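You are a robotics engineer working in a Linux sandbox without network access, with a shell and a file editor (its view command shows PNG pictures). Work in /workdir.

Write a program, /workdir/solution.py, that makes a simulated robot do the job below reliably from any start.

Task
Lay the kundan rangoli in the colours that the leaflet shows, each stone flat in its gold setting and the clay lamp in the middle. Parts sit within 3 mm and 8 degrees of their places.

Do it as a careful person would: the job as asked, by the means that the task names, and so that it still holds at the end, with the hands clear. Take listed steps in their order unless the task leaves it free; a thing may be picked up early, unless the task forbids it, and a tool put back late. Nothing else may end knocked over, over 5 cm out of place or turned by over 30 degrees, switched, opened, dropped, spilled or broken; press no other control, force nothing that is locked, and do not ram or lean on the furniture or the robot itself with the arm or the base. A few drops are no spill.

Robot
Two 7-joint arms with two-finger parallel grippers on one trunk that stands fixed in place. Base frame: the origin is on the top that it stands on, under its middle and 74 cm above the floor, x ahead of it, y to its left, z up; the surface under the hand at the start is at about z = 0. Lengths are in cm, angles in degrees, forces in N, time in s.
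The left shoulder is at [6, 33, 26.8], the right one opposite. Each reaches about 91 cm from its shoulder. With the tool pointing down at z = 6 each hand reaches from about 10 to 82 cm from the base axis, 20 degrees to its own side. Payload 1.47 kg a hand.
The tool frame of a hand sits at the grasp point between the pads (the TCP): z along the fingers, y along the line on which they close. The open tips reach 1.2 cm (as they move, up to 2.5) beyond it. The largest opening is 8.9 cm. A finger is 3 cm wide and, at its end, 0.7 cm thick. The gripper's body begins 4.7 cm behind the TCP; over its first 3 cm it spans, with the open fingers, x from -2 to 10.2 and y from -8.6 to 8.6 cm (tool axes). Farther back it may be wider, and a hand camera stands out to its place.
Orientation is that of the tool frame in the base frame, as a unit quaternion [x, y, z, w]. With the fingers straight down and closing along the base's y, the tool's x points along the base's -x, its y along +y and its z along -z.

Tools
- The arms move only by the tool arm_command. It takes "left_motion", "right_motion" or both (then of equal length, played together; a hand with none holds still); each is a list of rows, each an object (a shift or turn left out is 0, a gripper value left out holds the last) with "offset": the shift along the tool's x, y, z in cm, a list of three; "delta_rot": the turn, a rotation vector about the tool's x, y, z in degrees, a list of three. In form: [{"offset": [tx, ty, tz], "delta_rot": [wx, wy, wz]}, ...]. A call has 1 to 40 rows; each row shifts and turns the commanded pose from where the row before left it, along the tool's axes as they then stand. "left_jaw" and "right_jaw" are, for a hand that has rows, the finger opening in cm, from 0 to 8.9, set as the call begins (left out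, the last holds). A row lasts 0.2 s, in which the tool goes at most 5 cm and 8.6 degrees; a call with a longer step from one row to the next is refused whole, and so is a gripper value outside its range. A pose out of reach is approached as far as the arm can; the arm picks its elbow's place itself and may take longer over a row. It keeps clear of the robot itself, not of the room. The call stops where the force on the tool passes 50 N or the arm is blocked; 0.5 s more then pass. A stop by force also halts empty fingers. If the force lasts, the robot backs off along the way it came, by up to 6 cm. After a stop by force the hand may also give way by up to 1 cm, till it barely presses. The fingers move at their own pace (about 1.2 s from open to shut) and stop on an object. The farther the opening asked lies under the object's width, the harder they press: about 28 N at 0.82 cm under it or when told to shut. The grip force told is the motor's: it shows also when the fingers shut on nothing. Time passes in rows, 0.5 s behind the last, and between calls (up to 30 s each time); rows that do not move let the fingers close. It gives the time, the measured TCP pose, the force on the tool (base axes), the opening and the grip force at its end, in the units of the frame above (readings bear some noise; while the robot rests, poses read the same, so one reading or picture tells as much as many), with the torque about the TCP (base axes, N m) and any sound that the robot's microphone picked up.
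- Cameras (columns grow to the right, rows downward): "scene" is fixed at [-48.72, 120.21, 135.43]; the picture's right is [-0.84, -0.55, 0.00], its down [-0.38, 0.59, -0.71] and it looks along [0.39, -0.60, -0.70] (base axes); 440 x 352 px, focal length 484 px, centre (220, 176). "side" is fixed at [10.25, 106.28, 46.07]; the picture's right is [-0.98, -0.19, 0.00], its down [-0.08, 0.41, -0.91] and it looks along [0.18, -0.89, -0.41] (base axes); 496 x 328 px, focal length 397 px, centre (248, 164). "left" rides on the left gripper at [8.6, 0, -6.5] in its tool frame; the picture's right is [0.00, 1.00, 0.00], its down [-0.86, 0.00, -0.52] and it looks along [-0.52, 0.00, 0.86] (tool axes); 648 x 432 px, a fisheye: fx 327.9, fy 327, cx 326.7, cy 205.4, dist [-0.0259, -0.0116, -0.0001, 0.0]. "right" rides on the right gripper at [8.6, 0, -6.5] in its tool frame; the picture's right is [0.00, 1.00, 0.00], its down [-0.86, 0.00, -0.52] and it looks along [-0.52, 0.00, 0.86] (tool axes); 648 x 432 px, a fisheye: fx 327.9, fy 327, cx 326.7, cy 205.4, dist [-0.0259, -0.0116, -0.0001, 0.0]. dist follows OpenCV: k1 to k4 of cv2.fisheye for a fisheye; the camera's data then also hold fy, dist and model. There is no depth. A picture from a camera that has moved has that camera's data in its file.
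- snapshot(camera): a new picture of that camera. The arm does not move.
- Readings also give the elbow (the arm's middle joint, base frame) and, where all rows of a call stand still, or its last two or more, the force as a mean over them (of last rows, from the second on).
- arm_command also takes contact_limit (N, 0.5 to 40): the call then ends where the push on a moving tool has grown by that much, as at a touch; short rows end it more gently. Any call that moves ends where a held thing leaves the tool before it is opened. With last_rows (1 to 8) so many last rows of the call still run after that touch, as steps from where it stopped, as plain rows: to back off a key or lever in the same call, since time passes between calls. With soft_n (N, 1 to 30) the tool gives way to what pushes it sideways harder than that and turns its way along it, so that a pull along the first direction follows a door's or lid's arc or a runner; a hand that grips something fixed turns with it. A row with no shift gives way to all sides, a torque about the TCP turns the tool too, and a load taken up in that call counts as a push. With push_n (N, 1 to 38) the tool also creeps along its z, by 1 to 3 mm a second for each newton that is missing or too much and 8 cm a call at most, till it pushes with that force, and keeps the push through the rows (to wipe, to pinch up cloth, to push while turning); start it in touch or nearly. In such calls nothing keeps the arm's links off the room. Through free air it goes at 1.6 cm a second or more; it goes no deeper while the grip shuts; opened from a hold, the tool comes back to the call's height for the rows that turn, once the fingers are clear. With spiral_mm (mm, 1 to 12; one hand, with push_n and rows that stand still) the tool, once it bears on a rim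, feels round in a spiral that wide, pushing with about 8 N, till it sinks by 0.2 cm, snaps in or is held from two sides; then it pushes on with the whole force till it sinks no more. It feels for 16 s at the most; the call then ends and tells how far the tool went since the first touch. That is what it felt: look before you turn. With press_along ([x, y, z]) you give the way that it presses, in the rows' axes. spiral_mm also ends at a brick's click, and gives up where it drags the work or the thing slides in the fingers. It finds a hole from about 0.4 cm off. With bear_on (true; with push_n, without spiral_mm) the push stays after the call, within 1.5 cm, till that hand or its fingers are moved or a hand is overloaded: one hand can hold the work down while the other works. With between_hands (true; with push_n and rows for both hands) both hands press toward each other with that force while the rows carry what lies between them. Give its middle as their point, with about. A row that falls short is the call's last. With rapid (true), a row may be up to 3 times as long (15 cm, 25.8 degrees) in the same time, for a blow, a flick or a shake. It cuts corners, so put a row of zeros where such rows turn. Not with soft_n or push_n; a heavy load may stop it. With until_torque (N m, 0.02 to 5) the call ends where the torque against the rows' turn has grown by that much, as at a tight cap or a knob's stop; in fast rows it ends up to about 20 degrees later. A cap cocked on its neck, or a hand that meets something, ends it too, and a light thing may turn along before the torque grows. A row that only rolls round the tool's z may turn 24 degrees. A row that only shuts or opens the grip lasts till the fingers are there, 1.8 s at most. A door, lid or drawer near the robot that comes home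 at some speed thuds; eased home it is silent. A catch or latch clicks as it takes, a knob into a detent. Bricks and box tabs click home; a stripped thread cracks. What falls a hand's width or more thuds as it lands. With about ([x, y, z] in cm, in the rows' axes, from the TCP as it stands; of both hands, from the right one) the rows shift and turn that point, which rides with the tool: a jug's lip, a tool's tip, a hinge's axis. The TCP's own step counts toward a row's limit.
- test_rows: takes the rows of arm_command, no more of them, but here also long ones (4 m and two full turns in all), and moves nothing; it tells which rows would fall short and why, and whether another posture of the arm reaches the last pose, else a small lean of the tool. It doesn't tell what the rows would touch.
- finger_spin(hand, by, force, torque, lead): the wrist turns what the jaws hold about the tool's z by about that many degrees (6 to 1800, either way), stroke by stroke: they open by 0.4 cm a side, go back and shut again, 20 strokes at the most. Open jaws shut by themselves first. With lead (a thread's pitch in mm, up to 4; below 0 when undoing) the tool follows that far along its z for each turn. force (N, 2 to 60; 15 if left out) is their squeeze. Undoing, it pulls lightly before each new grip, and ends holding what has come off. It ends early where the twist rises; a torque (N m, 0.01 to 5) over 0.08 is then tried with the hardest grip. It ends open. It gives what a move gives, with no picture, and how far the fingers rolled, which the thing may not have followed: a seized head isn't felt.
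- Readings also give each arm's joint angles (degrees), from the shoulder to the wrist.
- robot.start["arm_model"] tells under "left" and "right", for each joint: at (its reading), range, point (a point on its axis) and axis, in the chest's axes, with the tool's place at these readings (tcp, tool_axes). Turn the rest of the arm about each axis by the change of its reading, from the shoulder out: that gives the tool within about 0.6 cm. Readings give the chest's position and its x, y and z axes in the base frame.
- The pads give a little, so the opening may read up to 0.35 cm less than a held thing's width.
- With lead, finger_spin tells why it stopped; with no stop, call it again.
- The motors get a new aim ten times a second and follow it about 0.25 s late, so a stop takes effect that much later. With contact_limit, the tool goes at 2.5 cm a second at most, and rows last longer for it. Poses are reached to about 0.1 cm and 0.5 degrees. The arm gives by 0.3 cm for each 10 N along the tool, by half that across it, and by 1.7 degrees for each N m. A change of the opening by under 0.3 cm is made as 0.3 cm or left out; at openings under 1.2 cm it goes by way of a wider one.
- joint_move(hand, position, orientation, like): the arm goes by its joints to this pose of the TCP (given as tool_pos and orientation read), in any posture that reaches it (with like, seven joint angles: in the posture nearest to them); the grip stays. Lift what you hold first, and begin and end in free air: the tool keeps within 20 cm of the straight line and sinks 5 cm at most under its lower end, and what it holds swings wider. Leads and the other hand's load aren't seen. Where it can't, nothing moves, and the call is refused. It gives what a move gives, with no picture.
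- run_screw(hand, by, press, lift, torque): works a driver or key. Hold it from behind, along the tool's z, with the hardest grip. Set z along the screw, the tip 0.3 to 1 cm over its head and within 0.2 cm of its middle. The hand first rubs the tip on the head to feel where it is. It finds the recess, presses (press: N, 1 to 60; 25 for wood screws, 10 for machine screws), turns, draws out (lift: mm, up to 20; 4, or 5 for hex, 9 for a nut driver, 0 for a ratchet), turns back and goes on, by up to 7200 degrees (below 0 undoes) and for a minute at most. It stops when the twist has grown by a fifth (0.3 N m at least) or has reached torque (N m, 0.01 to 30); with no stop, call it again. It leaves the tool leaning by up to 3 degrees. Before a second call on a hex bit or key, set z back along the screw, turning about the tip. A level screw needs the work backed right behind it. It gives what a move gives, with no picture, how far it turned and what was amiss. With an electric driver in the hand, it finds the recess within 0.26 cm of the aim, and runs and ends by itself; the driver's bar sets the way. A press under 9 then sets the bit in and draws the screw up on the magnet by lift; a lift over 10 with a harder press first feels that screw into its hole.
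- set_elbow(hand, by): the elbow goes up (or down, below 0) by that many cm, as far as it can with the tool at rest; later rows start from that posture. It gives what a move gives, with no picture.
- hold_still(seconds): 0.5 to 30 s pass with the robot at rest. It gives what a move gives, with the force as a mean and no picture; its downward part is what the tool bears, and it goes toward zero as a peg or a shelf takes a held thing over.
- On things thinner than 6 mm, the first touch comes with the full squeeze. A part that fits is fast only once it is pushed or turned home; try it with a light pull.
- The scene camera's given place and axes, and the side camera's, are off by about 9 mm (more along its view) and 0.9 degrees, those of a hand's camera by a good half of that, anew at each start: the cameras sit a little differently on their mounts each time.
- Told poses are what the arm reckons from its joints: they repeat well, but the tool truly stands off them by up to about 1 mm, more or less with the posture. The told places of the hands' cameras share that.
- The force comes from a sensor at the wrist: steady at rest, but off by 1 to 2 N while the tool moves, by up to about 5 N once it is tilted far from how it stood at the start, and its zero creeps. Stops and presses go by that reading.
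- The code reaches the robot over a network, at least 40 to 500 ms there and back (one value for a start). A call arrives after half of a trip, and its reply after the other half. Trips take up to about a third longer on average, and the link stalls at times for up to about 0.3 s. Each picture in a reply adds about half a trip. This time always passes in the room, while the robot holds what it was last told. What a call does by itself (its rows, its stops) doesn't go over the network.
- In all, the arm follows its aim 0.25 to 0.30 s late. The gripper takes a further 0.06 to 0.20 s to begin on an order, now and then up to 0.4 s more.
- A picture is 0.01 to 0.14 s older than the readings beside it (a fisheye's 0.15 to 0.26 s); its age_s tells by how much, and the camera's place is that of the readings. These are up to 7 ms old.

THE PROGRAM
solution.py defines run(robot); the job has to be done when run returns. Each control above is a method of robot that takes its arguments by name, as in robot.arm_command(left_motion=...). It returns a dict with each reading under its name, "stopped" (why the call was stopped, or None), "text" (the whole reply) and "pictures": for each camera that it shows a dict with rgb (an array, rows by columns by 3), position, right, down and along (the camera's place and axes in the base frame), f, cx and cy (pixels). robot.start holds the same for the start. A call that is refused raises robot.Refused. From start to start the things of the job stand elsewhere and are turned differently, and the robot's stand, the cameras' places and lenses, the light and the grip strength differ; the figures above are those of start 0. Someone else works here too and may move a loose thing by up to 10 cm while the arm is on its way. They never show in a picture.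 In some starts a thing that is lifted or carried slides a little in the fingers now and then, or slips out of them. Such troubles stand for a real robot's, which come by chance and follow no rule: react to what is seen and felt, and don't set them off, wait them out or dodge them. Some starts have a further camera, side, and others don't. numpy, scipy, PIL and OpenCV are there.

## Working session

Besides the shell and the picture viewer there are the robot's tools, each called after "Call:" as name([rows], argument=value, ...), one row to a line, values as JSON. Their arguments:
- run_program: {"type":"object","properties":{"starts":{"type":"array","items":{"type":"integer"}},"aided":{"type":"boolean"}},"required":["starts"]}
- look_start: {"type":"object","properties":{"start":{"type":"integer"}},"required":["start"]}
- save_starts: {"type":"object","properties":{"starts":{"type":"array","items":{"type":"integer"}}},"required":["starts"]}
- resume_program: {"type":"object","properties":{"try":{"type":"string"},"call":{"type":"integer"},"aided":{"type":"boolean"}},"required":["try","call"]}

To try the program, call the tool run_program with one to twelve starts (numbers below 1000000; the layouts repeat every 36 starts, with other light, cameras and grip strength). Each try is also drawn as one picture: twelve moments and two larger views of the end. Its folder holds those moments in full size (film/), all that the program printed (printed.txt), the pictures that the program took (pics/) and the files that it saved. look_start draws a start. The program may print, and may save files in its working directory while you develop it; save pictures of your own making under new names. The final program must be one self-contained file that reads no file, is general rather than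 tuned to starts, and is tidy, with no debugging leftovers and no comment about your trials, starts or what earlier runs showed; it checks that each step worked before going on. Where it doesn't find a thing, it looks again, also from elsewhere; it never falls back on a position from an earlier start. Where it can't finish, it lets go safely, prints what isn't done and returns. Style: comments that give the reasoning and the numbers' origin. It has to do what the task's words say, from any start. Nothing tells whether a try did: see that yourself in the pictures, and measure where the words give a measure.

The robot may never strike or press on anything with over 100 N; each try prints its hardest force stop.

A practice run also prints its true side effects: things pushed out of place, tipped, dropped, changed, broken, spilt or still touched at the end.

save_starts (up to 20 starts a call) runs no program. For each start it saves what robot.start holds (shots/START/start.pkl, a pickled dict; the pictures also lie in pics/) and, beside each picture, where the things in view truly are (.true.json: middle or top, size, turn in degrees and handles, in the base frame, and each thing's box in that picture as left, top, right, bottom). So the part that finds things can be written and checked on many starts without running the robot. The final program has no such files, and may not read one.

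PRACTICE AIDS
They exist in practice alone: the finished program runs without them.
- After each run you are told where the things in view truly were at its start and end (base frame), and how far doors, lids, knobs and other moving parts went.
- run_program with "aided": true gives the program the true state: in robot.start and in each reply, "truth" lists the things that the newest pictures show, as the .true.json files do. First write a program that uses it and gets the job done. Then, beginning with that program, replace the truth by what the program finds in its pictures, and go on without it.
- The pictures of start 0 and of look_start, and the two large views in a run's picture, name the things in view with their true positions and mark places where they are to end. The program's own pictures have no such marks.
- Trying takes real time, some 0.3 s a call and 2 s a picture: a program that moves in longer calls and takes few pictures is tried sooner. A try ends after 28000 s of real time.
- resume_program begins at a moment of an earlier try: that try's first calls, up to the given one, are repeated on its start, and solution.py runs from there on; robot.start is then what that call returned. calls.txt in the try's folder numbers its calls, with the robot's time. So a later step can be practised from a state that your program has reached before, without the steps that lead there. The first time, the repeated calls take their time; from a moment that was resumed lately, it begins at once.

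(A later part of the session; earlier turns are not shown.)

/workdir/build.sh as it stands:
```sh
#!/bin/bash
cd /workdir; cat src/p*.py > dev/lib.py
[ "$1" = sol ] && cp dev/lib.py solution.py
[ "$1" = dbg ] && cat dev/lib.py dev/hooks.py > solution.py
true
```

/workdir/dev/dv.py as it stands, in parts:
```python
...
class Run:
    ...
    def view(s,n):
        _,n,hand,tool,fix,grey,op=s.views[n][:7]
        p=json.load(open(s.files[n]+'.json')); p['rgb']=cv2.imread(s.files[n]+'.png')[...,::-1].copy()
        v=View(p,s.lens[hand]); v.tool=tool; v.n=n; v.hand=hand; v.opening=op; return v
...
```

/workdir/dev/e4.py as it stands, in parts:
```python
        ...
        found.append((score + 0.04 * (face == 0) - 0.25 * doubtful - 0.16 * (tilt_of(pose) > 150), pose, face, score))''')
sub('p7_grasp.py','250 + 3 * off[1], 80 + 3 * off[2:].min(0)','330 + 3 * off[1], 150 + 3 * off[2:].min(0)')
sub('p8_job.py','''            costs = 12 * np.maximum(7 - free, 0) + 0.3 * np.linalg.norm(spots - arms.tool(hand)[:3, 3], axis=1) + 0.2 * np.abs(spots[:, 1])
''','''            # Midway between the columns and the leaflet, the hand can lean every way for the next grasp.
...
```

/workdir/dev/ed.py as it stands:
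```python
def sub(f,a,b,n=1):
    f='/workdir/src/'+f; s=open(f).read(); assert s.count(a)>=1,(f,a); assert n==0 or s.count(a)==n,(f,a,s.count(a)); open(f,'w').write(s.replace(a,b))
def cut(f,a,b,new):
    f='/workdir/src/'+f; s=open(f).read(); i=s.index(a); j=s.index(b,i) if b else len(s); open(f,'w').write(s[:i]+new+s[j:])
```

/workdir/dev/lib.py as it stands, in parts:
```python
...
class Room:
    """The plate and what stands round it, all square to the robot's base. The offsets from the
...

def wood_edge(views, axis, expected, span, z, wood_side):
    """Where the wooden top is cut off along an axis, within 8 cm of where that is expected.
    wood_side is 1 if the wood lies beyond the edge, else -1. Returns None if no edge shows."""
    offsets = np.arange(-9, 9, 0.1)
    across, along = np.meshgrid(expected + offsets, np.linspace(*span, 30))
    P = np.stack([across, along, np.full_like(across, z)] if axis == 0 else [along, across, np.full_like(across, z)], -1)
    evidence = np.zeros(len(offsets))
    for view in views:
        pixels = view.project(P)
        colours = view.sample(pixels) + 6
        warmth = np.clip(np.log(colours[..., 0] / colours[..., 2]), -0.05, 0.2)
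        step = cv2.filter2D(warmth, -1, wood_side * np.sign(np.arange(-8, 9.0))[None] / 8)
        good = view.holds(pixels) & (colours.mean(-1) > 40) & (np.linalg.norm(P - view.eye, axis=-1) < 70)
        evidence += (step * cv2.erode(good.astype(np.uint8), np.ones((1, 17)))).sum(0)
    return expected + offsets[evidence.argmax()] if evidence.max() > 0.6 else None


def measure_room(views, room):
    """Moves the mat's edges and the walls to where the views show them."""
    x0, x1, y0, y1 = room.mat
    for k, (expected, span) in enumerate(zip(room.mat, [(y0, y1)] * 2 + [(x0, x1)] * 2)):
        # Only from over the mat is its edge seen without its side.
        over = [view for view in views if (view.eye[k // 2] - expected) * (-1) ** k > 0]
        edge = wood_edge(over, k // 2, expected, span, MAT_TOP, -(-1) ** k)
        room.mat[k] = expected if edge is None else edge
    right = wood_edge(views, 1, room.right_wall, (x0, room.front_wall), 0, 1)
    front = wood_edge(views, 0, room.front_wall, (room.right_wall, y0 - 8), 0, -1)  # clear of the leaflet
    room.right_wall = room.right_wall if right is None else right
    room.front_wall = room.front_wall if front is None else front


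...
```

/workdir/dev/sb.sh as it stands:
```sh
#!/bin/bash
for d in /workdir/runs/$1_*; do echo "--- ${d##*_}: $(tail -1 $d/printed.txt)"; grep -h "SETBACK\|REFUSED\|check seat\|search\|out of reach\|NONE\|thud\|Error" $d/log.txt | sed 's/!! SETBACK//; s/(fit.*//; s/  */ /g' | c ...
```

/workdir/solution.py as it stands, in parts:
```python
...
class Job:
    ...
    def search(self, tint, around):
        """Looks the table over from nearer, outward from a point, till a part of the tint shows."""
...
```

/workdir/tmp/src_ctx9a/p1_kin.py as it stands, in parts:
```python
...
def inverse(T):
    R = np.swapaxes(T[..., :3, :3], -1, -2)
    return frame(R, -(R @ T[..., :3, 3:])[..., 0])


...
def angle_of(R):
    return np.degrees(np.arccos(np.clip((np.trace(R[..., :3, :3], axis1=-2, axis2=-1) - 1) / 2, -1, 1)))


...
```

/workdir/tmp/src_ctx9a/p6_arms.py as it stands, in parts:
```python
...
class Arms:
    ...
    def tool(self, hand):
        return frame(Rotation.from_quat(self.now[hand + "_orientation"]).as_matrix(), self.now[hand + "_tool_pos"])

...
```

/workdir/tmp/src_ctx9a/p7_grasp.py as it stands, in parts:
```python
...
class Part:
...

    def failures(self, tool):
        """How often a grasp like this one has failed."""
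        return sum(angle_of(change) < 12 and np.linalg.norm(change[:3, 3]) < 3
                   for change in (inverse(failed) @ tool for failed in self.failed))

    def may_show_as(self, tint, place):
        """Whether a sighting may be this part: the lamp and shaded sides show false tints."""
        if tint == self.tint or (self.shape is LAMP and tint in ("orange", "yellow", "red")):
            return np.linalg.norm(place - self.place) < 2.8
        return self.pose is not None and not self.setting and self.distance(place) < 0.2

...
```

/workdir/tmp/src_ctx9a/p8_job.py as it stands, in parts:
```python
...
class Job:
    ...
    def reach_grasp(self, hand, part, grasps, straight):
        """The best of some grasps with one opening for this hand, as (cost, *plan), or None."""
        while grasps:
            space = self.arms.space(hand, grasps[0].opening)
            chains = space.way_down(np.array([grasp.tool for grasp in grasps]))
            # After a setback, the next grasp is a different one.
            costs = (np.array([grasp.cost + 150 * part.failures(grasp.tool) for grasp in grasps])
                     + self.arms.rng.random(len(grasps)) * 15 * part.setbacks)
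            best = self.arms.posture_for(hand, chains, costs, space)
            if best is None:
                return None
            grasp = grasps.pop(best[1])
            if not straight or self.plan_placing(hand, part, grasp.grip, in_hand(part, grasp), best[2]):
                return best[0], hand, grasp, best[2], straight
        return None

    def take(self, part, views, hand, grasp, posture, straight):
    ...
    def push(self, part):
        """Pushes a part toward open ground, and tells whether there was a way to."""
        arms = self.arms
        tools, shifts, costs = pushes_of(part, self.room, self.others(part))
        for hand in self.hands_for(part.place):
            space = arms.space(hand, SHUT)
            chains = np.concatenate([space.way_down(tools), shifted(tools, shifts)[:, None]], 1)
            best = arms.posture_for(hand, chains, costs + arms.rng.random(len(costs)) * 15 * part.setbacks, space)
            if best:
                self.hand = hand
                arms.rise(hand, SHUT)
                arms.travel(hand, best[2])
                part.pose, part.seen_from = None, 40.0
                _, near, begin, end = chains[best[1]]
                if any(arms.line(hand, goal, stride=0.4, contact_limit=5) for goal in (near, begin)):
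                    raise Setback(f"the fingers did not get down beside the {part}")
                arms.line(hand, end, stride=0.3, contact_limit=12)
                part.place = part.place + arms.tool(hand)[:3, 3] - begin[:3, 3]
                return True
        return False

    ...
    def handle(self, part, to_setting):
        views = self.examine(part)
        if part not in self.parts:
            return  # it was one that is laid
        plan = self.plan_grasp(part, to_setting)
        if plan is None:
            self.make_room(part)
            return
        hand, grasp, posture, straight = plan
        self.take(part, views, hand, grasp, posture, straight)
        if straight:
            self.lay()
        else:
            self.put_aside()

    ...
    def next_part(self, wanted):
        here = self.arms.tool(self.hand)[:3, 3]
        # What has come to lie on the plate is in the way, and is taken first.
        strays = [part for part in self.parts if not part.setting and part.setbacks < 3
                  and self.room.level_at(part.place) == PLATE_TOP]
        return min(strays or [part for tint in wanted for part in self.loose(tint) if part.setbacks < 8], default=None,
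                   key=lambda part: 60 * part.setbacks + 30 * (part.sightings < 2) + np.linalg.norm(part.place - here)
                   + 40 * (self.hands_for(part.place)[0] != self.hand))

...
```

```bash
cd /workdir && sed -n 106,275p src/p2_room.py; cat runs/02[5-7]_*/log.txt | grep "out of reach" | cut -c1-260 | sed 's/  */ /g' | cut -d"[" -f3,5- | sort | uniq | head -30
```

```text
# Measured by touch and with the calibrated hand cameras.
LEAFLET_SLOPE = np.radians(60.0)
LEAFLET_SIZE = (42.0, 29.7)  # A3
MAT_TOP = 0.9
PLATE_TOP, PLATE_RADIUS = 1.86, 14.5
RIM_HEIGHT = 0.3  # of the gold settings


class Room:
    """The plate and what stands round it, all square to the robot's base. The offsets from the
    plate only tell where to look: each is measured before the work begins."""

    def __init__(self, plate):
        self.plate = plate
        x, y = plate[:2, 3]
        self.right_wall, self.front_wall = y - 69.0, x + 38.5
        self.leaflet_foot = np.array([x + 18.4, y])  # the middle of the sheet's lower edge
        self.mat = [x - 15.5, x + 16.5, y - 41.0, y + 41.0]  # x from, x to, y from, y to

    def to_walls(self, P):
        return np.minimum(P[..., 1] - self.right_wall, self.front_wall - P[..., 0])

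    def to_leaflet(self, P):
        """The sheet and the prop behind it, taken as one wedge up to the wall."""
        x, y, z = P[..., 0] - self.leaflet_foot[0], P[..., 1] - self.leaflet_foot[1], P[..., 2]
        face = np.maximum(z * np.cos(LEAFLET_SLOPE) - x * np.sin(LEAFLET_SLOPE),
                          z - LEAFLET_SIZE[1] * np.sin(LEAFLET_SLOPE) - 0.5)
        return outside(np.stack([face, np.abs(y) - LEAFLET_SIZE[0] / 2], -1))

    def to_mat(self, P):
        x0, x1, y0, y1 = self.mat
        return outside(np.stack([np.abs(P[..., 0] - (x0 + x1) / 2) - (x1 - x0) / 2,
                                 np.abs(P[..., 1] - (y0 + y1) / 2) - (y1 - y0) / 2,
                                 P[..., 2] - MAT_TOP], -1))

    def to_ground(self, P, rims=RIM_HEIGHT):
        """Distance to whatever a part can lie on: table, mat, plate and the arms' flanges."""
        return np.minimum.reduce([
            P[..., 2], self.to_mat(P), to_cylinder(P, self.plate[:2, 3], PLATE_RADIUS, PLATE_TOP + rims),
            to_cylinder(np.abs(P), np.abs(SHOULDER[:2]), 6.3, 1.2)])

    def level_at(self, place):
        """Height of the ground under a point."""
        if np.linalg.norm(place[:2] - self.plate[:2, 3]) < PLATE_RADIUS:
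            return PLATE_TOP
        return MAT_TOP if self.to_mat(place * [1, 1, 0]) < 0 else 0.0

    def on_table(self, place):
        """The table ends 7 cm behind the robot's middle and 60 cm to the left of the plate's."""
        return place[0] > -7.5 and place[1] < self.plate[1, 3] + 62 and self.to_walls(place) > 0

    def in_sight(self, eyes, target, margin=2.0):
        """Whether neither the leaflet nor the mast nor an arm's column hides the target."""
        P = np.linspace(eyes, np.broadcast_to(target, eyes.shape), 40, axis=-2)
        clear = np.minimum.reduce([self.to_leaflet(P), gaps(P, 0, MAST_BALLS[:, :3], MAST_BALLS[:, 3]), to_columns(P)])
        return clear.min(-1) > np.clip(clear[..., -1] - 0.3, 0, margin)


OVER_PARTS = 6.5  # 1.8 cm over the highest thing, the lamp's wick on the plate


class Space:
    """Clearance of one arm while the other stands still. Each figure has its safety margin taken
    off, so that anything over 0 is free. load: a ball round what the hand holds, or None."""

    def __init__(self, room, hand, other_q, opening, load=None):
        self.room, self.hand, self.opening = room, hand, opening
        self.gripper = hand_balls(opening) if load is None else np.vstack([hand_balls(opening), load])
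        self.hull = np.vstack([body_balls(opening), BACK_OF_HAND])
        points, tool = arm_points(other_than(hand), other_q)
        wide = hand_balls(WIDEST)
        self.others = np.vstack([points, carry(tool, wide[:, :3])])
        self.other_radii = np.concatenate([LINK_RADII, wide[:, 3]])

    def headroom(self, tools):
        """How far the whole hand is over whatever lies on the table."""
        return (carry(tools, self.gripper[:, :3])[..., 2] - self.gripper[:, 3]).min(-1) - OVER_PARTS

    def way_down(self, tools):
        """Chains (..., 3, 4, 4) that come down on the tool poses from over all parts: first along
        the fingers, which keeps clear of tall things, and then as steeply as they fit. The steep
        bit is higher than a stone, except under the bulge of a column's foot."""
        across, ahead = tools[..., :3, 1], tools[..., :3, 2]
        up = UP - across * across[..., 2:]
        lack = np.maximum(0.8 - self.headroom(tools), 0)[..., None]
        steep = np.where(to_feet(tools, self.opening) < 1.6, 0.4, 2.8)[..., None]
        near = shifted(tools, up * np.minimum(lack, steep) / np.maximum(up[..., 2:], 0.4))
        far = shifted(near, ahead * np.maximum(lack - steep, 0) / np.minimum(ahead[..., 2:], -0.4))
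        return np.stack([far, near, tools], -3)

    def of_hand(self, tools):
        P, r = carry(tools, self.gripper[:, :3]), self.gripper[:, 3]
        room = np.minimum.reduce([
            self.room.to_walls(P) - r - 2.0, self.room.to_leaflet(P) - r - 0.7,
            gaps(P, r, MAST_BALLS[:, :3], MAST_BALLS[:, 3]) - 0.7, to_columns(P) - r - 1.5,
            gaps(P, r, self.others, self.other_radii) - 1.5]).min(-1)
        return np.minimum(room, to_feet(tools, self.opening) - 0.15)

    def of_arm(self, q):
        points, tools = arm_points(self.hand, q)

        def links(first, last):
            pick = (LINK_OF_BALL >= first) & (LINK_OF_BALL <= last)
            return points[..., pick, :], LINK_RADII[pick]
        P, r = links(1, 6)
        hand = carry(tools, self.hull[:, :3]), self.hull[:, 3]
        distances = [self.room.to_walls(P) - r - 3.0, self.room.to_leaflet(P) - r - 2.0,
                     P[..., 2] - r - OVER_PARTS, gaps(P, r, MAST_BALLS[:, :3], MAST_BALLS[:, 3]) - 2.0,
                     gaps(P, r, self.others, self.other_radii) - 3.0,
                     # Much nearer to itself than this, the arm refuses to go (by test_rows).
                     gaps(*links(5, 6), *links(0, 2)) - 3.2, gaps(*links(4, 4), *links(0, 1)) - 0.5,
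                     gaps(*hand, *links(0, 1)) - 2.1, gaps(*hand, *links(2, 4)) - 1.2]
        return np.minimum(np.concatenate(distances, -1).min(-1), self.of_hand(tools))

    def passable(self, a, b, floor):
        q = np.linspace(a, b, int((np.abs(b - a) * JOINT_LEVERS).sum() / 170) + 3)  # steps of 3 cm
        return self.headroom(tool_pose(self.hand, q)).min() >= 0 and self.of_arm(q).min() >= floor

    def route(self, start, goal, rng):
        """Postures to go through, straight, or over a raised middle, or by two trees grown together."""
        # An end that is itself inside a margin may be left or reached at that clearance.
        floor = min(0.0, self.of_arm(np.array([start, goal])).min() - 0.2)
        if self.passable(start, goal, floor):
            return [goal]
        for lift in (2, 5, 10, 18):
            middle = (start + goal) / 2
            ends = tool_pose(self.hand, np.array([start, goal]))
            over = tool_pose(self.hand, middle)
            over[2, 3] = ends[:, 2, 3].mean() + lift
            middle = follow(self.hand, middle, over)[0]
            if joint_slack(middle) > 5 and self.passable(start, middle, floor) and self.passable(middle, goal, floor):
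                return [middle, goal]
        trees = [[[start]], [[goal]]]
        for attempt in range(600):
            grown, other = trees[attempt % 2], trees[1 - attempt % 2]
            spread = 8 + attempt / 5
            aim = start + rng.random() * (goal - start) + rng.normal(0, spread, 7)
            branch = min(grown, key=lambda path: effort(path[-1], aim))
            step = branch[-1] + (aim - branch[-1]) * min(1, 60 / effort(branch[-1], aim))
            step = np.clip(step, Q_MIN + 8, Q_MAX - 8)
            if not self.passable(branch[-1], step, floor):
                continue
            grown.append(branch + [step])
            meeting = min(other, key=lambda path: effort(path[-1], step))
            if self.passable(step, meeting[-1], floor):
                path = grown[-1] + meeting[::-1]
                return self.shortened(path if attempt % 2 == 0 else path[::-1], floor)
        return None

    def shortened(self, path, floor):
        kept, i = [], 0
        while i < len(path) - 1:
            i = next(j for j in range(len(path) - 1, i, -1)
                     if j == i + 1 or self.passable(path[i], path[j], floor))
            kept.append(path[i])
        return kept


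# How far (cm) each joint is from the farthest thing that it swings, roughly.
JOINT_LEVERS = np.array([60.0, 60, 50, 50, 28, 28, 10])


def effort(a, b):
    return np.sqrt((((b - a) * JOINT_LEVERS / 60) ** 2).sum(-1))


def awkwardness(q):
    """Cost of a posture: best with the elbow up and bent, the wrist straight and no joint near its end."""
    return (25 * (1 - np.cos(np.radians(q[..., 1]))) + np.abs(q[..., 2]) / 8 + np.abs(q[..., 4]) / 8
            + np.maximum(55 - q[..., 3], 0) / 2 + 2 * np.maximum(15 - joint_slack(q), 0))
 10.1 -20.65 6.56] w 4.37 F ['left hand out of reach, approached as far as the arm can: row 14 (row 14: the arm would me'] 
 17. -29.02 4.82] w 3.72 F ['left hand out of reach, approached as far as the arm can: row 14 (row 14: the arm would me'] 
 17.31 -32.57 7.78] w 3.72 F ['left hand out of reach, approached as far as the arm can: row 7 (row 7: the arm would meet'] 
 17.37 -32.64 7.92] w 3.72 F ['left hand out of reach, approached as far as the arm can: row 6 (row 6: the arm would meet'] 
 17.4 -32.59 7.77] w 3.72 F ['left hand out of reach, approached as far as the arm can: row 7 (row 7: the arm would meet'] 
 17.4 -32.64 7.94] w 3.72 F ['left hand out of reach, approached as far as the arm can: row 6 (row 6: the arm would meet'] 
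 17.41 -32.57 7.89] w 3.72 F ['left hand out of reach, approached as far as the arm can: row 7 (row 7: the arm would meet'] 
 17.42 -31.02 5.32] w 5.01 F ['left hand out of reach, approached as far as the arm can: row 12 (row 12: the arm would me'] 
 17.43 -32.62 8.07] w 3.72 F ['left hand out of reach, approached as far as the arm can: row 6 (row 6: the arm would meet'] 
 17.5 -32.55 8.05] w 3.72 F ['left hand out of reach, approached as far as the arm can: row 6 (row 6: the arm would meet'] 
 18.83 -28.51 4.82] w 4.36 F ['left hand out of reach, approached as far as the arm can: row 14 (row 14: the arm would me'] 
 19.28 -29.39 10.23] w 4.84 F ['left hand out of reach, approached as far as the arm can: row 1 (row 1: the arm would meet'] 
 20.52 -33.88 4.2 ] w 3.72 F ['right hand out of reach, approached as far as the arm can: row 26 (row 26: the arm would m'] 
```

```bash
cd /workdir/dev && cat > e1.py <<'EOF'
from ed import *
cut('p7_grasp.py','    def failures(self, tool):','    def may_show_as','''    def failures(self, tool):
        """How often a grasp like this one has failed; 20 degrees off, it counts as another."""
        return sum(max(1 - angle_of(change) / 20, 0) * (np.linalg.norm(change[:3, 3]) < 3)
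                   for change in (inverse(failed) @ tool for failed in self.failed))

''')
sub('p8_job.py','grasp.cost + 150 * part.failures','grasp.cost + 200 * part.failures')
sub('p8_job.py','''            return  # it was one that is laid
''','''            return  # it was one that is laid
        if len(part.failed) >= 3:
            part.failed.pop(0)
            if self.push(part):  # out of a place where one grasp after another fails
                return
''')
sub('p8_job.py','if part.setbacks < 8]','if part.setbacks < 12]')
sub('p8_job.py','''                part.place = part.place + arms.tool(hand)[:3, 3] - begin[:3, 3]
''','''                part.place, part.failed = part.place + arms.tool(hand)[:3, 3] - begin[:3, 3], []
''')
EOF
python e1.py && rm e1.py && cd .. && ./build.sh dbg && cat src/p1_kin.py
```

```text
import time
from collections import namedtuple
from functools import cache, cached_property
from itertools import islice, product

import cv2
import numpy as np
from scipy.spatial import ConvexHull
from scipy.spatial.transform import Rotation

HANDS = ("left", "right")
UP = np.array([0.0, 0.0, 1.0])


def other_than(hand):
    return HANDS[1 - HANDS.index(hand)]


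def unit(v):
    v = np.asarray(v, float)
    return v / np.linalg.norm(v, axis=-1, keepdims=True)


def turn(axis, degrees):
    """Rotation matrices about the x, y or z axis; degrees may be an array."""
    a = np.radians(np.asarray(degrees, float))
    i = "xyz".index(axis)
    j, k = (i + 1) % 3, (i + 2) % 3
    R = np.zeros(a.shape + (3, 3))
    R[..., i, i] = 1
    R[..., j, j] = R[..., k, k] = np.cos(a)
    R[..., k, j] = np.sin(a)
    R[..., j, k] = -np.sin(a)
    return R


def frame(R=np.eye(3), p=(0, 0, 0)):
    """4 x 4 poses from rotations and places; either may be a stack."""
    R, p = np.asarray(R, float), np.asarray(p, float)
    T = np.zeros(np.broadcast_shapes(R.shape[:-2], p.shape[:-1]) + (4, 4))
    T[..., :3, :3], T[..., :3, 3], T[..., 3, 3] = R, p, 1
    return T


def inverse(T):
    R = np.swapaxes(T[..., :3, :3], -1, -2)
    return frame(R, -(R @ T[..., :3, 3:])[..., 0])


def carry(T, points):
    """Points (n, 3) given in the frames T, in the frame that T is given in."""
    return points @ np.swapaxes(T[..., :3, :3], -1, -2) + T[..., None, :3, 3]


def shifted(T, by):
    T = np.array(T)
    T[..., :3, 3] += by
    return T


def twist(x):
    """Pose from a shift (cm) and a rotation vector (degrees)."""
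    return frame(Rotation.from_rotvec(x[3:6], degrees=True).as_matrix(), x[:3])


def angle_of(R):
    return np.degrees(np.arccos(np.clip((np.trace(R[..., :3, :3], axis1=-2, axis2=-1) - 1) / 2, -1, 1)))


def tilt_of(T):
    return np.degrees(np.arccos(np.clip(T[..., 2, 2], -1, 1)))


def wrap(degrees, period=360.0):
    return (degrees + period / 2) % period - period / 2


def pointing_down(p, yaw=0.0, pitch=0.0):
    """Tool pose with the fingers down. At yaw 0 the camera is on the robot's side; a positive
    pitch raises the camera and turns its view toward the vertical."""
    return frame(turn("z", yaw) @ np.diag([-1.0, 1, -1]) @ turn("y", pitch), p)


# ---------------------------------------------------------------------------------------------
# Kinematics. The figures are arm_model's, turned back to all joints at zero (arm straight up),
# from the right shoulder. The left arm is the right one's mirror image at equal readings.
# ---------------------------------------------------------------------------------------------
SHOULDER = np.array([6.0, -33.0, 26.8])
ELBOW = np.array([5.25, 0, 29.3])
WRIST = np.array([-2.5, 0, 63.55])
FLANGE = np.array([-10.1, 0, 73.25])
TOOL_AT_ZERO = frame(np.diag([-1.0, -1, 1]), [-10.1, 0, 88.23])
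PIVOTS = [np.zeros(3)] * 3 + [ELBOW, WRIST, WRIST, FLANGE]
# Joint 6 is kept to one side of straight: through there, joint_move often finds no way.
Q_MIN = np.array([-175.0, -116, -175, -3, -175, 5, -175])
Q_MAX = np.array([175.0, 118, 175, 181, 175, 178, 175])
MIRROR = np.diag([1.0, -1, 1, 1])


def mirrored(hand, T):
    return MIRROR @ T @ MIRROR if hand == "left" else T


def joint_frame(j, degrees):
    R = turn("zy"[j % 2], degrees)
    return frame(R, PIVOTS[j] - R @ PIVOTS[j])


def link_frames(q):
    """Frames of the right arm's column, its seven links and its tool, for readings (..., 7)."""
    q = np.asarray(q, float)
    frames = [frame(p=np.broadcast_to(SHOULDER, q.shape[:-1] + (3,)))]
    for j in range(7):
        frames.append(frames[-1] @ joint_frame(j, q[..., j]))
    return frames + [frames[-1] @ TOOL_AT_ZERO]


def tool_pose(hand, q):
    return mirrored(hand, link_frames(q)[-1])


def postures(hand, poses, step=10.0):
    """Joint angles that reach the tool poses (n, 4, 4), and the index of the pose of each.

    The last joint is stepped through its range. That fixes the wrist; its distance from the
    shoulder fixes the elbow, and the arm's swivel follows from joints 5 and 6 being square."""
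    q7 = np.arange(-170.0, 170.1, step)
    link6 = (mirrored(hand, poses) @ inverse(TOOL_AT_ZERO))[:, None] @ joint_frame(6, -q7)
    index = np.repeat(np.arange(len(poses)), len(q7))
    q7, link6 = np.tile(q7, len(poses)), link6.reshape(-1, 4, 4)
    reach = link6[:, :3, :3] @ WRIST + link6[:, :3, 3] - SHOULDER
    upper, fore = np.linalg.norm(ELBOW), np.linalg.norm(WRIST - ELBOW)
    bend = ((reach ** 2).sum(1) - upper ** 2 - fore ** 2) / (2 * upper * fore)
    straight = np.arctan2(ELBOW[0], ELBOW[2]) - np.arctan2(*(WRIST - ELBOW)[::2])
    q4 = np.degrees(np.arccos(np.clip(bend, -1, 1)) + straight)
    R4 = turn("y", q4)
    line, line0 = unit(reach), unit(ELBOW + R4 @ (WRIST - ELBOW))
    square0 = np.cross([0, 1.0, 0], line0)
    axis6 = link6[:, :3, 1]
    along = (axis6 * line).sum(1)
    across = np.sqrt(np.maximum(1 - along ** 2, 1e-9))
    e1 = (axis6 - along[:, None] * line) / across[:, None]
    cos = -along * (R4[:, :, 2] * line0).sum(1) / (across * (R4[:, :, 2] * square0).sum(1))
    exists = (np.abs(bend) < 1) & (np.abs(cos) < 1)
    sin = np.sqrt(np.maximum(1 - cos ** 2, 0))
    found = []
    for swivel in (1, -1):
        square = cos[:, None] * e1 + swivel * sin[:, None] * np.cross(line, e1)
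        R3 = (np.stack([line, square, np.cross(line, square)], 2)
              @ np.stack([line0, square0, np.cross(line0, square0)], 1))
        R56 = np.swapaxes(R3 @ R4, 1, 2) @ link6[:, :3, :3]
        q5 = np.degrees(np.arctan2(-R56[:, 0, 1], R56[:, 1, 1]))
        q6 = np.degrees(np.arctan2(-R56[:, 2, 0], R56[:, 2, 2]))
        for s in (1, -1):
            q1 = np.degrees(np.arctan2(s * R3[:, 1, 2], s * R3[:, 0, 2]))
            q3 = np.degrees(np.arctan2(s * R3[:, 2, 1], -s * R3[:, 2, 0]))
            found.append(np.stack([q1, s * tilt_of(R3), q3, q4, q5, q6, q7], 1))
    q = np.concatenate(found)
    keep = np.tile(exists, 4) & (joint_slack(q) > 0)
    return q[keep], np.tile(index, 4)[keep]


def joint_slack(q):
    return np.minimum(q - Q_MIN, Q_MAX - q).min(-1)


def follow(hand, q, poses):
    """Where the joints (n, 7) go when the tool moves on to poses close by with the least joint
    motion, as it does under arm_command. Also returns how far (cm) each pose is missed."""
    goal, q = mirrored(hand, poses), np.array(q, float)
    lever = 20.0  # cm of miss that one radian of turn counts for
    for _ in range(7):
        frames = link_frames(q)
        tool = frames[-1]
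        spin = Rotation.from_matrix(goal[..., :3, :3] @ np.swapaxes(tool[..., :3, :3], -1, -2))
        miss = np.concatenate([goal[..., :3, 3] - tool[..., :3, 3], lever * spin.as_rotvec()], -1)
        size = np.linalg.norm(miss, axis=-1)
        if size.max() < 0.02:
            break
        columns = []
        for j in range(7):
            axis = frames[j][..., :3, 2 - j % 2]
            arm = tool[..., :3, 3] - carry(frames[j], PIVOTS[j][None])[..., 0, :]
            columns.append(np.concatenate([np.cross(axis, arm), lever * axis], -1))
        J = np.stack(columns, -1)
        Jt = np.swapaxes(J, -1, -2)
        miss *= np.minimum(1, 4 / np.maximum(size, 1e-9))[..., None]
        q += np.degrees(Jt @ np.linalg.solve(J @ Jt + 0.3 * np.eye(6), miss[..., None]))[..., 0]
    return q, size
```

```bash
cd /workdir/dev && cat > e1.py <<'EOF'
from ed import *
sub('p8_job.py','''        if len(part.failed) >= 3:
            part.failed.pop(0)
            if self.push(part):  # out of a place where one grasp after another fails
                return
''','''        if len(part.failed) >= 3:
            # Where one grasp after another fails, a push into the open is tried in between.
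            part.failed.pop(0)
            if self.push(part):
                return
''')
EOF
python e1.py && rm e1.py && cd .. && ./build.sh dbg
```

```text
(no output)
```

Call:
run_program(starts=[100,101,105,136,131,130], aided=true)

```text
start 100: the program ran to its end; ended at 1127 s after 549 calls; force stops 0; side effects: none; picture: runs/028_start100/film.png
truly, at the start (base frame, cm): drop stone middle [33.1, -19.1, 1.9], turned -31.0 degrees; drop stone middle [28.0, 41.9, 1.9], turned 72.0 degrees; drop stone middle [26.1, -31.5, 1.9], turned 151.0 degrees; drop stone middle [30.2, 30.9, 1.9], turned 87.0 degrees; drop stone middle [30.7, 20.6, 1.9], turned -12.0 degrees; drop stone middle [44.6, 30.4, 1.9], turned -45.0 degrees; diamond stone middle [6.6, -7.7, 1.0], turned 52.0 degrees; diamond stone middle [39.2, -28.0, 1.9], turned -40.0 degrees; diamond stone middle [21.3, 52.0, 1.0], turned 77.0 degrees; diamond stone middle [9.2, 43.7, 1.0], turned -97.0 degrees; diamond stone middle [15.8, -31.9, 1.9], turned -169.0 degrees; octagon stone middle [8.5, -22.7, 1.0], turned 149.0 degrees; octagon stone middle [25.8, -37.2, 1.9], turned -98.0 degrees; octagon stone middle [37.0, 20.5, 1.9], turned 42.0 degrees; octagon stone middle [21.6, 41.5, 1.9], turned 36.0 degrees; octagon stone middle [26.7, -24.9, 1.9], turned -122.0 degrees
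truly, at the end (base frame, cm): drop stone middle [29.5, -4.9, 2.8], turned -90.0 degrees; drop stone middle [23.5, -1.5, 2.8], turned -150.0 degrees; drop stone middle [23.5, 5.5, 2.8], turned 150.0 degrees; drop stone middle [29.5, 8.9, 2.8], turned 90.0 degrees; drop stone middle [35.6, 5.5, 2.8], turned 30.0 degrees; drop stone middle [35.5, -1.5, 2.8], turned -30.0 degrees; diamond stone middle [18.8, 2.0, 2.8], turned -180.0 degrees; diamond stone middle [24.1, -7.2, 2.8], turned 60.0 degrees; diamond stone middle [34.9, -7.2, 2.8], turned 120.0 degrees; diamond stone middle [24.1, 11.3, 2.8], turned 120.0 degrees; diamond stone middle [34.8, 11.3, 2.8], turned -120.0 degrees; diamond stone middle [40.1, 2.0, 2.8], turned 180.0 degrees; octagon stone middle [29.5, -10.3, 2.8], turned -180.0 degrees; octagon stone middle [18.9, -4.2, 2.8], turned -105.0 degrees; octagon stone middle [18.9, 8.1, 2.8], turned 150.0 degrees; octagon stone middle [40.1, -4.1, 2.8], turned -165.0 degrees
laid 19 setbacks 4 calls 549 real 981

start 101: the program ran to its end; ended at 1101 s after 468 calls; force stops 0; side effects: none; picture: runs/028_start101/film.png
truly, at the start (base frame, cm): drop stone middle [26.9, -26.5, 1.9], turned -142.0 degrees; drop stone middle [15.0, 38.6, 1.0], turned 3.0 degrees; drop stone middle [40.6, -49.9, 1.0], turned 92.0 degrees; drop stone middle [42.5, 46.4, 1.0], turned 89.0 degrees; drop stone middle [39.7, 34.1, 1.9], turned 91.0 degrees; drop stone middle [14.6, 9.7, 1.0], turned 155.0 degrees; diamond stone middle [25.2, -38.6, 1.9], turned -178.0 degrees; diamond stone middle [42.4, -38.3, 1.9], turned -62.0 degrees; diamond stone middle [49.4, -36.3, 1.9], turned 6.0 degrees; diamond stone middle [49.9, 36.1, 1.9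], turned 95.0 degrees; diamond stone middle [47.3, 21.6, 1.9], turned -24.0 degrees; diamond stone middle [31.7, -33.5, 1.9], turned -55.0 degrees; octagon stone middle [45.1, -30.3, 1.9], turned 81.0 degrees; octagon stone middle [15.2, -44.3, 1.0], turned -148.0 degrees; octagon stone middle [25.1, 24.6, 1.9], turned 5.0 degrees; octagon stone middle [10.6, 21.6, 1.0], turned -92.0 degrees
truly, at the end (base frame, cm): drop stone middle [34.5, -10.0, 2.8], turned -89.0 degrees; drop stone middle [40.5, -6.5, 2.8], turned -30.0 degrees; drop stone middle [40.5, 0.5, 2.8], turned 30.0 degrees; drop stone middle [34.5, 4.0, 2.8], turned 90.0 degrees; drop stone middle [28.5, 0.4, 2.8], turned 150.0 degrees; drop stone middle [28.5, -6.5, 2.8], turned -150.0 degrees; diamond stone middle [23.8, -3.0, 2.8], turned 180.0 degrees; diamond stone middle [29.2, 6.3, 2.8], turned -60.0 degrees; diamond stone middle [39.9, -12.3, 2.8], turned 120.0 degrees; diamond stone middle [29.2, -12.3, 2.8], turned 60.0 degrees; diamond stone middle [39.8, 6.2, 2.8], turned -121.0 degrees; diamond stone middle [45.2, -3.0, 2.8], turned 0.0 degrees; octagon stone middle [34.5, -15.3, 2.8], turned 180.0 degrees; octagon stone middle [23.8, -9.2, 2.8], turned -60.0 degrees; octagon stone middle [45.2, 3.1, 2.8], turned 75.0 degrees; octagon stone middle [45.1, -9.2, 2.8], turned 150.0 degrees
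laid 19 setbacks 0 calls 468 real 907

start 105: the program ran to its end; ended at 1088 s after 585 calls; force stops 0; side effects: none; picture: runs/028_start105/film.png
truly, at the start (base frame, cm): drop stone middle [25.7, -25.8, 1.5], turned 63.0 degrees; drop stone middle [40.2, 65.2, 1.0], turned 41.0 degrees; drop stone middle [39.4, -31.3, 1.0], turned 149.0 degrees; drop stone middle [27.1, 46.3, 1.9], turned -126.0 degrees; drop stone middle [19.7, 55.1, 1.9], turned 22.0 degrees; drop stone middle [17.6, 62.8, 1.0], turned 25.0 degrees; diamond stone middle [46.6, -13.3, 1.9], turned 43.0 degrees; diamond stone middle [30.9, -18.3, 1.9], turned -43.0 degrees; diamond stone middle [17.2, -25.6, 1.0], turned 27.0 degrees; diamond stone middle [46.6, 53.4, 1.9], turned 66.0 degrees; diamond stone middle [33.0, 36.8, 1.9], turned -128.0 degrees; diamond stone middle [10.6, -3.2, 1.0], turned 35.0 degrees; octagon stone middle [50.5, -21.3, 1.9], turned -170.0 degrees; octagon stone middle [29.6, -1.1, 1.9], turned 49.0 degrees; octagon stone middle [30.5, 53.4, 1.9], turned 147.0 degrees; octagon stone middle [47.3, 41.0, 1.9], turned 58.0 degrees
truly, at the end (base frame, cm): drop stone middle [34.5, 10.1, 2.8], turned -91.0 degrees; drop stone middle [40.5, 13.5, 2.8], turned -30.0 degrees; drop stone middle [28.5, 20.5, 2.8], turned 150.0 degrees; drop stone middle [34.5, 24.0, 2.8], turned 90.0 degrees; drop stone middle [40.5, 20.5, 2.8], turned 30.0 degrees; drop stone middle [28.5, 13.5, 2.8], turned -150.0 degrees; diamond stone middle [39.8, 7.8, 2.8], turned -60.0 degrees; diamond stone middle [29.1, 26.3, 2.8], turned -60.0 degrees; diamond stone middle [23.7, 17.0, 2.8], turned 0.0 degrees; diamond stone middle [45.2, 17.0, 2.8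], turned 0.0 degrees; diamond stone middle [39.8, 26.3, 2.8], turned -120.0 degrees; diamond stone middle [29.2, 7.7, 2.8], turned 60.0 degrees; octagon stone middle [23.8, 23.2, 2.8], turned -166.0 degrees; octagon stone middle [45.1, 10.9, 2.8], turned 150.0 degrees; octagon stone middle [45.2, 23.2, 2.8], turned 166.0 degrees; octagon stone middle [23.9, 10.9, 2.8], turned 165.0 degrees
laid 19 setbacks 5 calls 585 real 999

start 136: the program ran to its end; ended at 989 s after 483 calls; force stops 0; side effects: none; picture: runs/028_start136/film.png
truly, at the start (base frame, cm): drop stone middle [33.1, -19.1, 1.9], turned -31.0 degrees; drop stone middle [28.0, 41.9, 1.9], turned 72.0 degrees; drop stone middle [26.1, -31.5, 1.9], turned 151.0 degrees; drop stone middle [30.2, 30.9, 1.9], turned 87.0 degrees; drop stone middle [30.7, 20.6, 1.9], turned -12.0 degrees; drop stone middle [44.6, 30.4, 1.9], turned -45.0 degrees; diamond stone middle [6.6, -7.7, 1.0], turned 52.0 degrees; diamond stone middle [-1.3, -10.2, 1.0], turned -22.0 degrees; diamond stone middle [39.2, -28.0, 1.9], turned -40.0 degrees; diamond stone middle [21.3, 52.0, 1.0], turned 77.0 degrees; diamond stone middle [9.2, 43.7, 1.0], turned -97.0 degrees; diamond stone middle [15.8, -31.9, 1.9], turned -169.0 degrees; octagon stone middle [8.5, -22.7, 1.0], turned 149.0 degrees; octagon stone middle [25.8, -37.2, 1.9], turned -98.0 degrees; octagon stone middle [37.0, 20.5, 1.9], turned 42.0 degrees; octagon stone middle [21.6, 41.5, 1.9], turned 36.0 degrees
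truly, at the end (base frame, cm): drop stone middle [29.5, -4.9, 2.8], turned -90.0 degrees; drop stone middle [23.5, -1.4, 2.8], turned -150.0 degrees; drop stone middle [35.5, 5.4, 2.8], turned 30.0 degrees; drop stone middle [29.5, 8.9, 2.8], turned 90.0 degrees; drop stone middle [23.5, 5.5, 2.8], turned 150.0 degrees; drop stone middle [35.5, -1.5, 2.8], turned -30.0 degrees; diamond stone middle [18.8, 2.0, 2.8], turned 0.0 degrees; diamond stone middle [24.2, -7.2, 2.8], turned 60.0 degrees; diamond stone middle [34.9, -7.2, 2.8], turned 120.0 degrees; diamond stone middle [40.3, 2.0, 2.8], turned 0.0 degrees; diamond stone middle [34.9, 11.3, 2.8], turned 60.0 degrees; diamond stone middle [24.2, 11.2, 2.8], turned 120.0 degrees; octagon stone middle [29.5, -10.3, 2.8], turned 90.0 degrees; octagon stone middle [18.8, -4.2, 2.8], turned -60.0 degrees; octagon stone middle [40.2, 8.2, 2.8], turned -61.0 degrees; octagon stone middle [40.1, -4.2, 2.8], turned -165.0 degrees
laid 19 setbacks 1 calls 483 real 856

start 131: the program ran to its end; ended at 858 s after 437 calls; force stops 0; side effects: none; picture: runs/028_start131/film.png
truly, at the start (base frame, cm): drop stone middle [24.3, -48.7, 1.0], turned 136.0 degrees; drop stone middle [35.7, 29.9, 1.9], turned 12.0 degrees; drop stone middle [30.2, -31.6, 1.9], turned 26.0 degrees; drop stone middle [48.3, 28.5, 1.9], turned -165.0 degrees; drop stone middle [18.8, 16.1, 1.9], turned -25.0 degrees; drop stone middle [27.7, 18.4, 1.9], turned -56.0 degrees; diamond stone middle [38.6, -25.5, 1.9], turned 83.0 degrees; diamond stone middle [16.8, -31.1, 1.3], turned 110.0 degrees; diamond stone middle [50.9, -35.8, 1.9], turned -51.0 degrees; diamond stone middle [42.4, 44.7, 1.0], turned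 43.0 degrees; diamond stone middle [44.1, 16.6, 1.9], turned 92.0 degrees; diamond stone middle [49.9, -29.8, 1.9], turned 1.0 degrees; octagon stone middle [38.2, -20.3, 1.9], turned 2.0 degrees; octagon stone middle [9.8, -42.9, 1.0], turned 23.0 degrees; octagon stone middle [4.5, 19.9, 1.0], turned -87.0 degrees; octagon stone middle [35.8, 19.7, 1.9], turned 36.0 degrees
truly, at the end (base frame, cm): drop stone middle [40.5, 0.5, 2.8], turned 30.0 degrees; drop stone middle [40.5, -6.5, 2.8], turned -30.0 degrees; drop stone middle [34.5, -10.0, 2.8], turned -90.0 degrees; drop stone middle [34.5, 4.0, 2.8], turned 90.0 degrees; drop stone middle [28.5, 0.5, 2.8], turned 150.0 degrees; drop stone middle [28.5, -6.4, 2.8], turned -150.0 degrees; diamond stone middle [39.9, -12.3, 2.8], turned -60.0 degrees; diamond stone middle [29.1, -12.3, 2.8], turned -120.0 degrees; diamond stone middle [23.8, -3.0, 2.8], turned 0.0 degrees; diamond stone middle [29.1, 6.3, 2.8], turned 120.0 degrees; diamond stone middle [39.9, 6.3, 2.8], turned 60.0 degrees; diamond stone middle [45.2, -3.0, 2.8], turned -180.0 degrees; octagon stone middle [45.2, 3.2, 2.8], turned -60.0 degrees; octagon stone middle [45.2, -9.1, 2.8], turned 105.0 degrees; octagon stone middle [23.9, 3.1, 2.8], turned 15.0 degrees; octagon stone middle [34.5, 9.3, 2.8], turned 135.0 degrees
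laid 19 setbacks 0 calls 437 real 743

start 130: the program ran to its end; ended at 1153 s after 495 calls; force stops 0; side effects: none; picture: runs/028_start130/film.png
truly, at the start (base frame, cm): drop stone middle [43.0, -45.4, 1.5], turned 41.0 degrees; drop stone middle [32.8, 20.8, 1.9], turned 149.0 degrees; drop stone middle [18.0, -30.0, 1.6], turned -56.0 degrees; drop stone middle [35.8, 45.3, 1.0], turned -2.0 degrees; drop stone middle [14.3, 11.2, 1.0], turned -39.0 degrees; drop stone middle [49.9, 36.1, 1.9], turned 100.0 degrees; diamond stone middle [34.3, -23.1, 1.9], turned 88.0 degrees; diamond stone middle [32.1, -51.6, 1.0], turned -131.0 degrees; diamond stone middle [52.5, -30.6, 1.5], turned 171.0 degrees; diamond stone middle [19.5, 33.4, 1.9], turned 73.0 degrees; diamond stone middle [48.0, 24.5, 1.9], turned 29.0 degrees; diamond stone middle [48.5, -36.7, 1.9], turned -154.0 degrees; octagon stone middle [38.9, -24.8, 1.9], turned 110.0 degrees; octagon stone middle [7.3, -42.4, 1.0], turned -51.0 degrees; octagon stone middle [35.8, 29.9, 1.9], turned -30.0 degrees; octagon stone middle [47.8, 15.0, 1.9], turned 97.0 degrees
truly, at the end (base frame, cm): drop stone middle [40.5, 0.5, 2.8], turned 30.0 degrees; drop stone middle [28.5, -6.5, 2.8], turned -150.0 degrees; drop stone middle [34.5, -9.9, 2.8], turned -90.0 degrees; drop stone middle [34.5, 4.0, 2.8], turned 90.0 degrees; drop stone middle [28.5, 0.5, 2.8], turned 150.0 degrees; drop stone middle [40.5, -6.5, 2.8], turned -30.0 degrees; diamond stone middle [39.8, -12.2, 2.8], turned -60.0 degrees; diamond stone middle [29.2, -12.3, 2.8], turned -120.0 degrees; diamond stone middle [23.8, -2.9, 2.8], turned -180.0 degrees; diamond stone middle [29.1, 6.3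, 2.8], turned 120.0 degrees; diamond stone middle [39.8, 6.3, 2.8], turned -120.0 degrees; diamond stone middle [45.2, -3.0, 2.8], turned -180.0 degrees; octagon stone middle [34.5, -15.3, 2.8], turned 45.0 degrees; octagon stone middle [45.2, -9.2, 2.8], turned 15.0 degrees; octagon stone middle [45.2, 3.2, 2.8], turned 75.0 degrees; octagon stone middle [34.5, 9.4, 2.8], turned -135.0 degrees
laid 19 setbacks 2 calls 495 real 938
```

```bash
cd /workdir && dev/sb.sh 028 80 | grep -v "stands on the rim\|did not arrive: stopped.*held thing\|joint_move .* STOP\|REFUSED"; grep -h "PUSH\|pushed" runs/028*/log.txt; grep -h "seated\|DOUBT" runs/028_*/log.txt | grep -o "tilt [0-9]*$" | sort | uniq -c
./build.sh sol; python - <<'EOF'
import ast,re
s=open('/workdir/solution.py').read(); t=ast.parse(s)
print('lines',s.count('\n'),'longest',max(map(len,s.splitlines())),'over120',sum(len(l)>120 for l in s.splitlines()))
names=re.findall(r'[A-Za-z_]\w*',s); from collections import Counter; c=Counter(names)
defs=[n.name for n in ast.walk(t) if isinstance(n,(ast.FunctionDef,ast.ClassDef))]+[x.id for n in t.body if isinstance(n,ast.Assign) for tg in n.targets for x in ast.walk(tg) if isinstance(x,ast.Name)]+[a.asname or a.name for n in t.body if isinstance(n,(ast.Import,ast.ImportFrom)) for a in n.names]
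print('unused',[d for d in defs if c[d]<2])
for f in ast.walk(t):
    if isinstance(f,ast.FunctionDef):
        st={x.id for x in ast.walk(f) if isinstance(x,ast.Name) and isinstance(x.ctx,ast.Store)}|{a.arg for a in f.args.args}
        ld={x.id for x in ast.walk(f) if isinstance(x,ast.Name) and isinstance(x.ctx,ast.Load)}
        if st-ld-{'_','self'}: print(f.name,st-ld-{'_','self'})
for i,l in enumerate(s.splitlines(),1):
    if re.search(r'(#|""").*\b(start \d|trial|run|runs|test|tried|try|probe|debug|earlier|measured|mapped)\b',l,re.I): print(i,l.strip()[:140])
EOF
```

```text
--- start100: laid 19 setbacks 4 calls 549 real 981
[ 224 460] the orange diamond has moved in the fingers 
[ 311 638] arm_command left at [ 17.38 -32.6 7.88] w 3.72 F [-0.4, -0.2, 0.5] ['
[ 312 638] the fingers did not get down to the orange diamond 
[ 379 784] the yellow octagon has moved in the fingers 
--- start101: laid 19 setbacks 0 calls 468 real 907
[ 464 1090] check seat orange diamond
--- start105: laid 19 setbacks 5 calls 585 real 999
[ 74 131] the red drop is not in the fingers 
[ 411 773] the pink octagon is not in the fingers 
--- start130: laid 19 setbacks 2 calls 495 real 938
[ 69 153] grasp NONE
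[ 191 444] arm_command right at [ 16.8 -26.32 3.91] w 4.52 F [0.6, -0.1, -0.7] [
[ 192 444] the fingers did not get down to the red drop 
[ 204 472] the fingers did not get down to the red drop 
[ 491 1143] check seat orange diamond
--- start131: laid 19 setbacks 0 calls 437 real 743
--- start136: laid 19 setbacks 1 calls 483 real 856
[ 258 522] a move was refused: it found no way there; nothing moved 
[ 479 980] check seat orange diamond
[  69  153]   PUSH red drop [ 17.92 -29.96   1.66]
[  74  174]   pushed True [ 17.85 -24.77   1.6 ] cpu 2.1
    209 tilt 0
lines 2092 longest 134 over120 13
unused ['run', '__str__']
295 # Measured by touch and with the calibrated hand cameras.
615 # Sizes as measured with the calibrated hand cameras: upright walls under a crown of two steps.
740 # Colours mix linearly across a blurred edge. Measured square to the ground's own colour, the
1269 self.pose = None     # once it is measured closely
1455 # A setting leaves less than 1 mm of play. If a part meets the rim, it is tried beside that place:
1617 """The measured parts that this one is near enough to lean on."""
1689 """Entries with their middle in a measured part are that part again, sighted twice or, on
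1853 # Measured up here: lower down, the rims show behind the part's outline.
1982 # Where one grasp after another fails, a push into the open is tried in between.
```

```bash
cd /workdir/dev && cat > t_edge.py <<'EOF'
from dv import *
import os,re,lib
src=open('lib.py').read(); i=src.index('def wood_edge'); j=src.index('def measure_room')
EV=[]; lib.EV=EV
exec(src[i:j].replace('    return expected','    EV.append(evidence.max())\n    return expected'),vars(lib))
rows=[]
for d in sorted(glob.glob('/workdir/runs/02[678]_start*')):
    name=os.path.basename(d); r=Run(name)
    n=int([l for l in open(d+'/log.txt') if '] room ' in l][0][1:5])
    V=[r.view(k) for k in sorted(r.views) if k<=n]
    room=Room(r.plate); EV.clear(); lib.measure_room(V,room); e=Room(r.plate)
    rows.append(EV[:]+list(np.array(room.mat)-e.mat)+[room.right_wall-e.right_wall,room.front_wall-e.front_wall])
A=np.array(rows); print(len(A)); print('min',A.min(0)); print('med',np.median(A,0)); print('max',A.max(0))
EOF
python t_edge.py; cd ..; awk 'length>120{print FILENAME":"FNR": "$0}' src/*.py
```

```text
27
min [12.66 19.84 12.42  6.86  3.28  1.11 -0.1  -0.1  -0.1  -0.3  -1.    0.7 ]
med [16.92 22.87 17.55 12.03  6.39  5.39 -0.   -0.    0.1  -0.   -0.7   1.1 ]
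max [23.61 27.57 21.68 18.03  9.58 11.34  0.1   0.1   0.3   0.1  -0.4   1.4 ]
src/p4_parts.py:173:     clear = np.clip(2.5 * (within - beyond)[rows, best] - 0.6, 0, 1) * np.clip(np.linalg.norm(contrast, axis=1) / 12, 0, 1)
src/p5_plate.py:27:         return np.bincount(labels.ravel(), (weight * values).ravel()) / (np.bincount(labels.ravel(), weight.ravel()) + 1e-9)
src/p5_plate.py:59:     return frame(turn("z", petals + wrap(fine - petals, 5)), view.eye + ([*middle, PLATE_TOP] - view.eye) * 13.96 / radius)
src/p5_plate.py:138:     P = np.stack([across, along, np.full_like(across, z)] if axis == 0 else [along, across, np.full_like(across, z)], -1)
src/p6_arms.py:145:             score = np.where(free > -SQUEEZE, total[batch] + 5 * np.maximum(2.5 - free, 0) + 100 * np.maximum(-free, 0), np.inf)
src/p7_grasp.py:97:             tools = frame(R, middle + R[..., 0] * offset[:, None] + R[..., 2] * (depth - tip_reach(grip.width))[:, None])
src/p7_grasp.py:104:             costs = (np.abs(pitch) * (0.8 if straight else 0.15) + 0.2 * abs(roll) + 0.9 * abs(give) + 5 * np.abs(offset)
src/p7_grasp.py:135:         clear = np.min([room.to_ground(body).min(1) + 0.15, *(other.distance(body).min(1) + 0.15 for other in others)], 0)
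src/p8_job.py:46:             first = arms.look(hand) if not arms.parked else arms.look_at(hand, middle, eyes_round(middle, 8, 29, (150, 180, 210)), 15)
src/p8_job.py:254:         by_edges = score > (0.3 if self.props(part) else 0.42) and np.linalg.norm(centre_of(part.shape, check) - part.place) < 0.4
src/p8_job.py:435:             self.arms.command(self.hand, rows_between(view.tool, lifted, 0.3) + rows_between(lifted, over, 0.2) + [STILL]
src/p8_job.py:458:             spots = np.array([(x, y, MAT_TOP) for x in np.arange(x0 + 5, x1 - 4.9, 2.0) for y in np.arange(y0 + 5, y1 - 4.9, 2.0)])
src/p8_job.py:490:         arms.command(hand, rows_between(arms.tool(hand), near, 0.7) + rows_between(near, shifted(goal, -0.5 * UP), 0.12),
```

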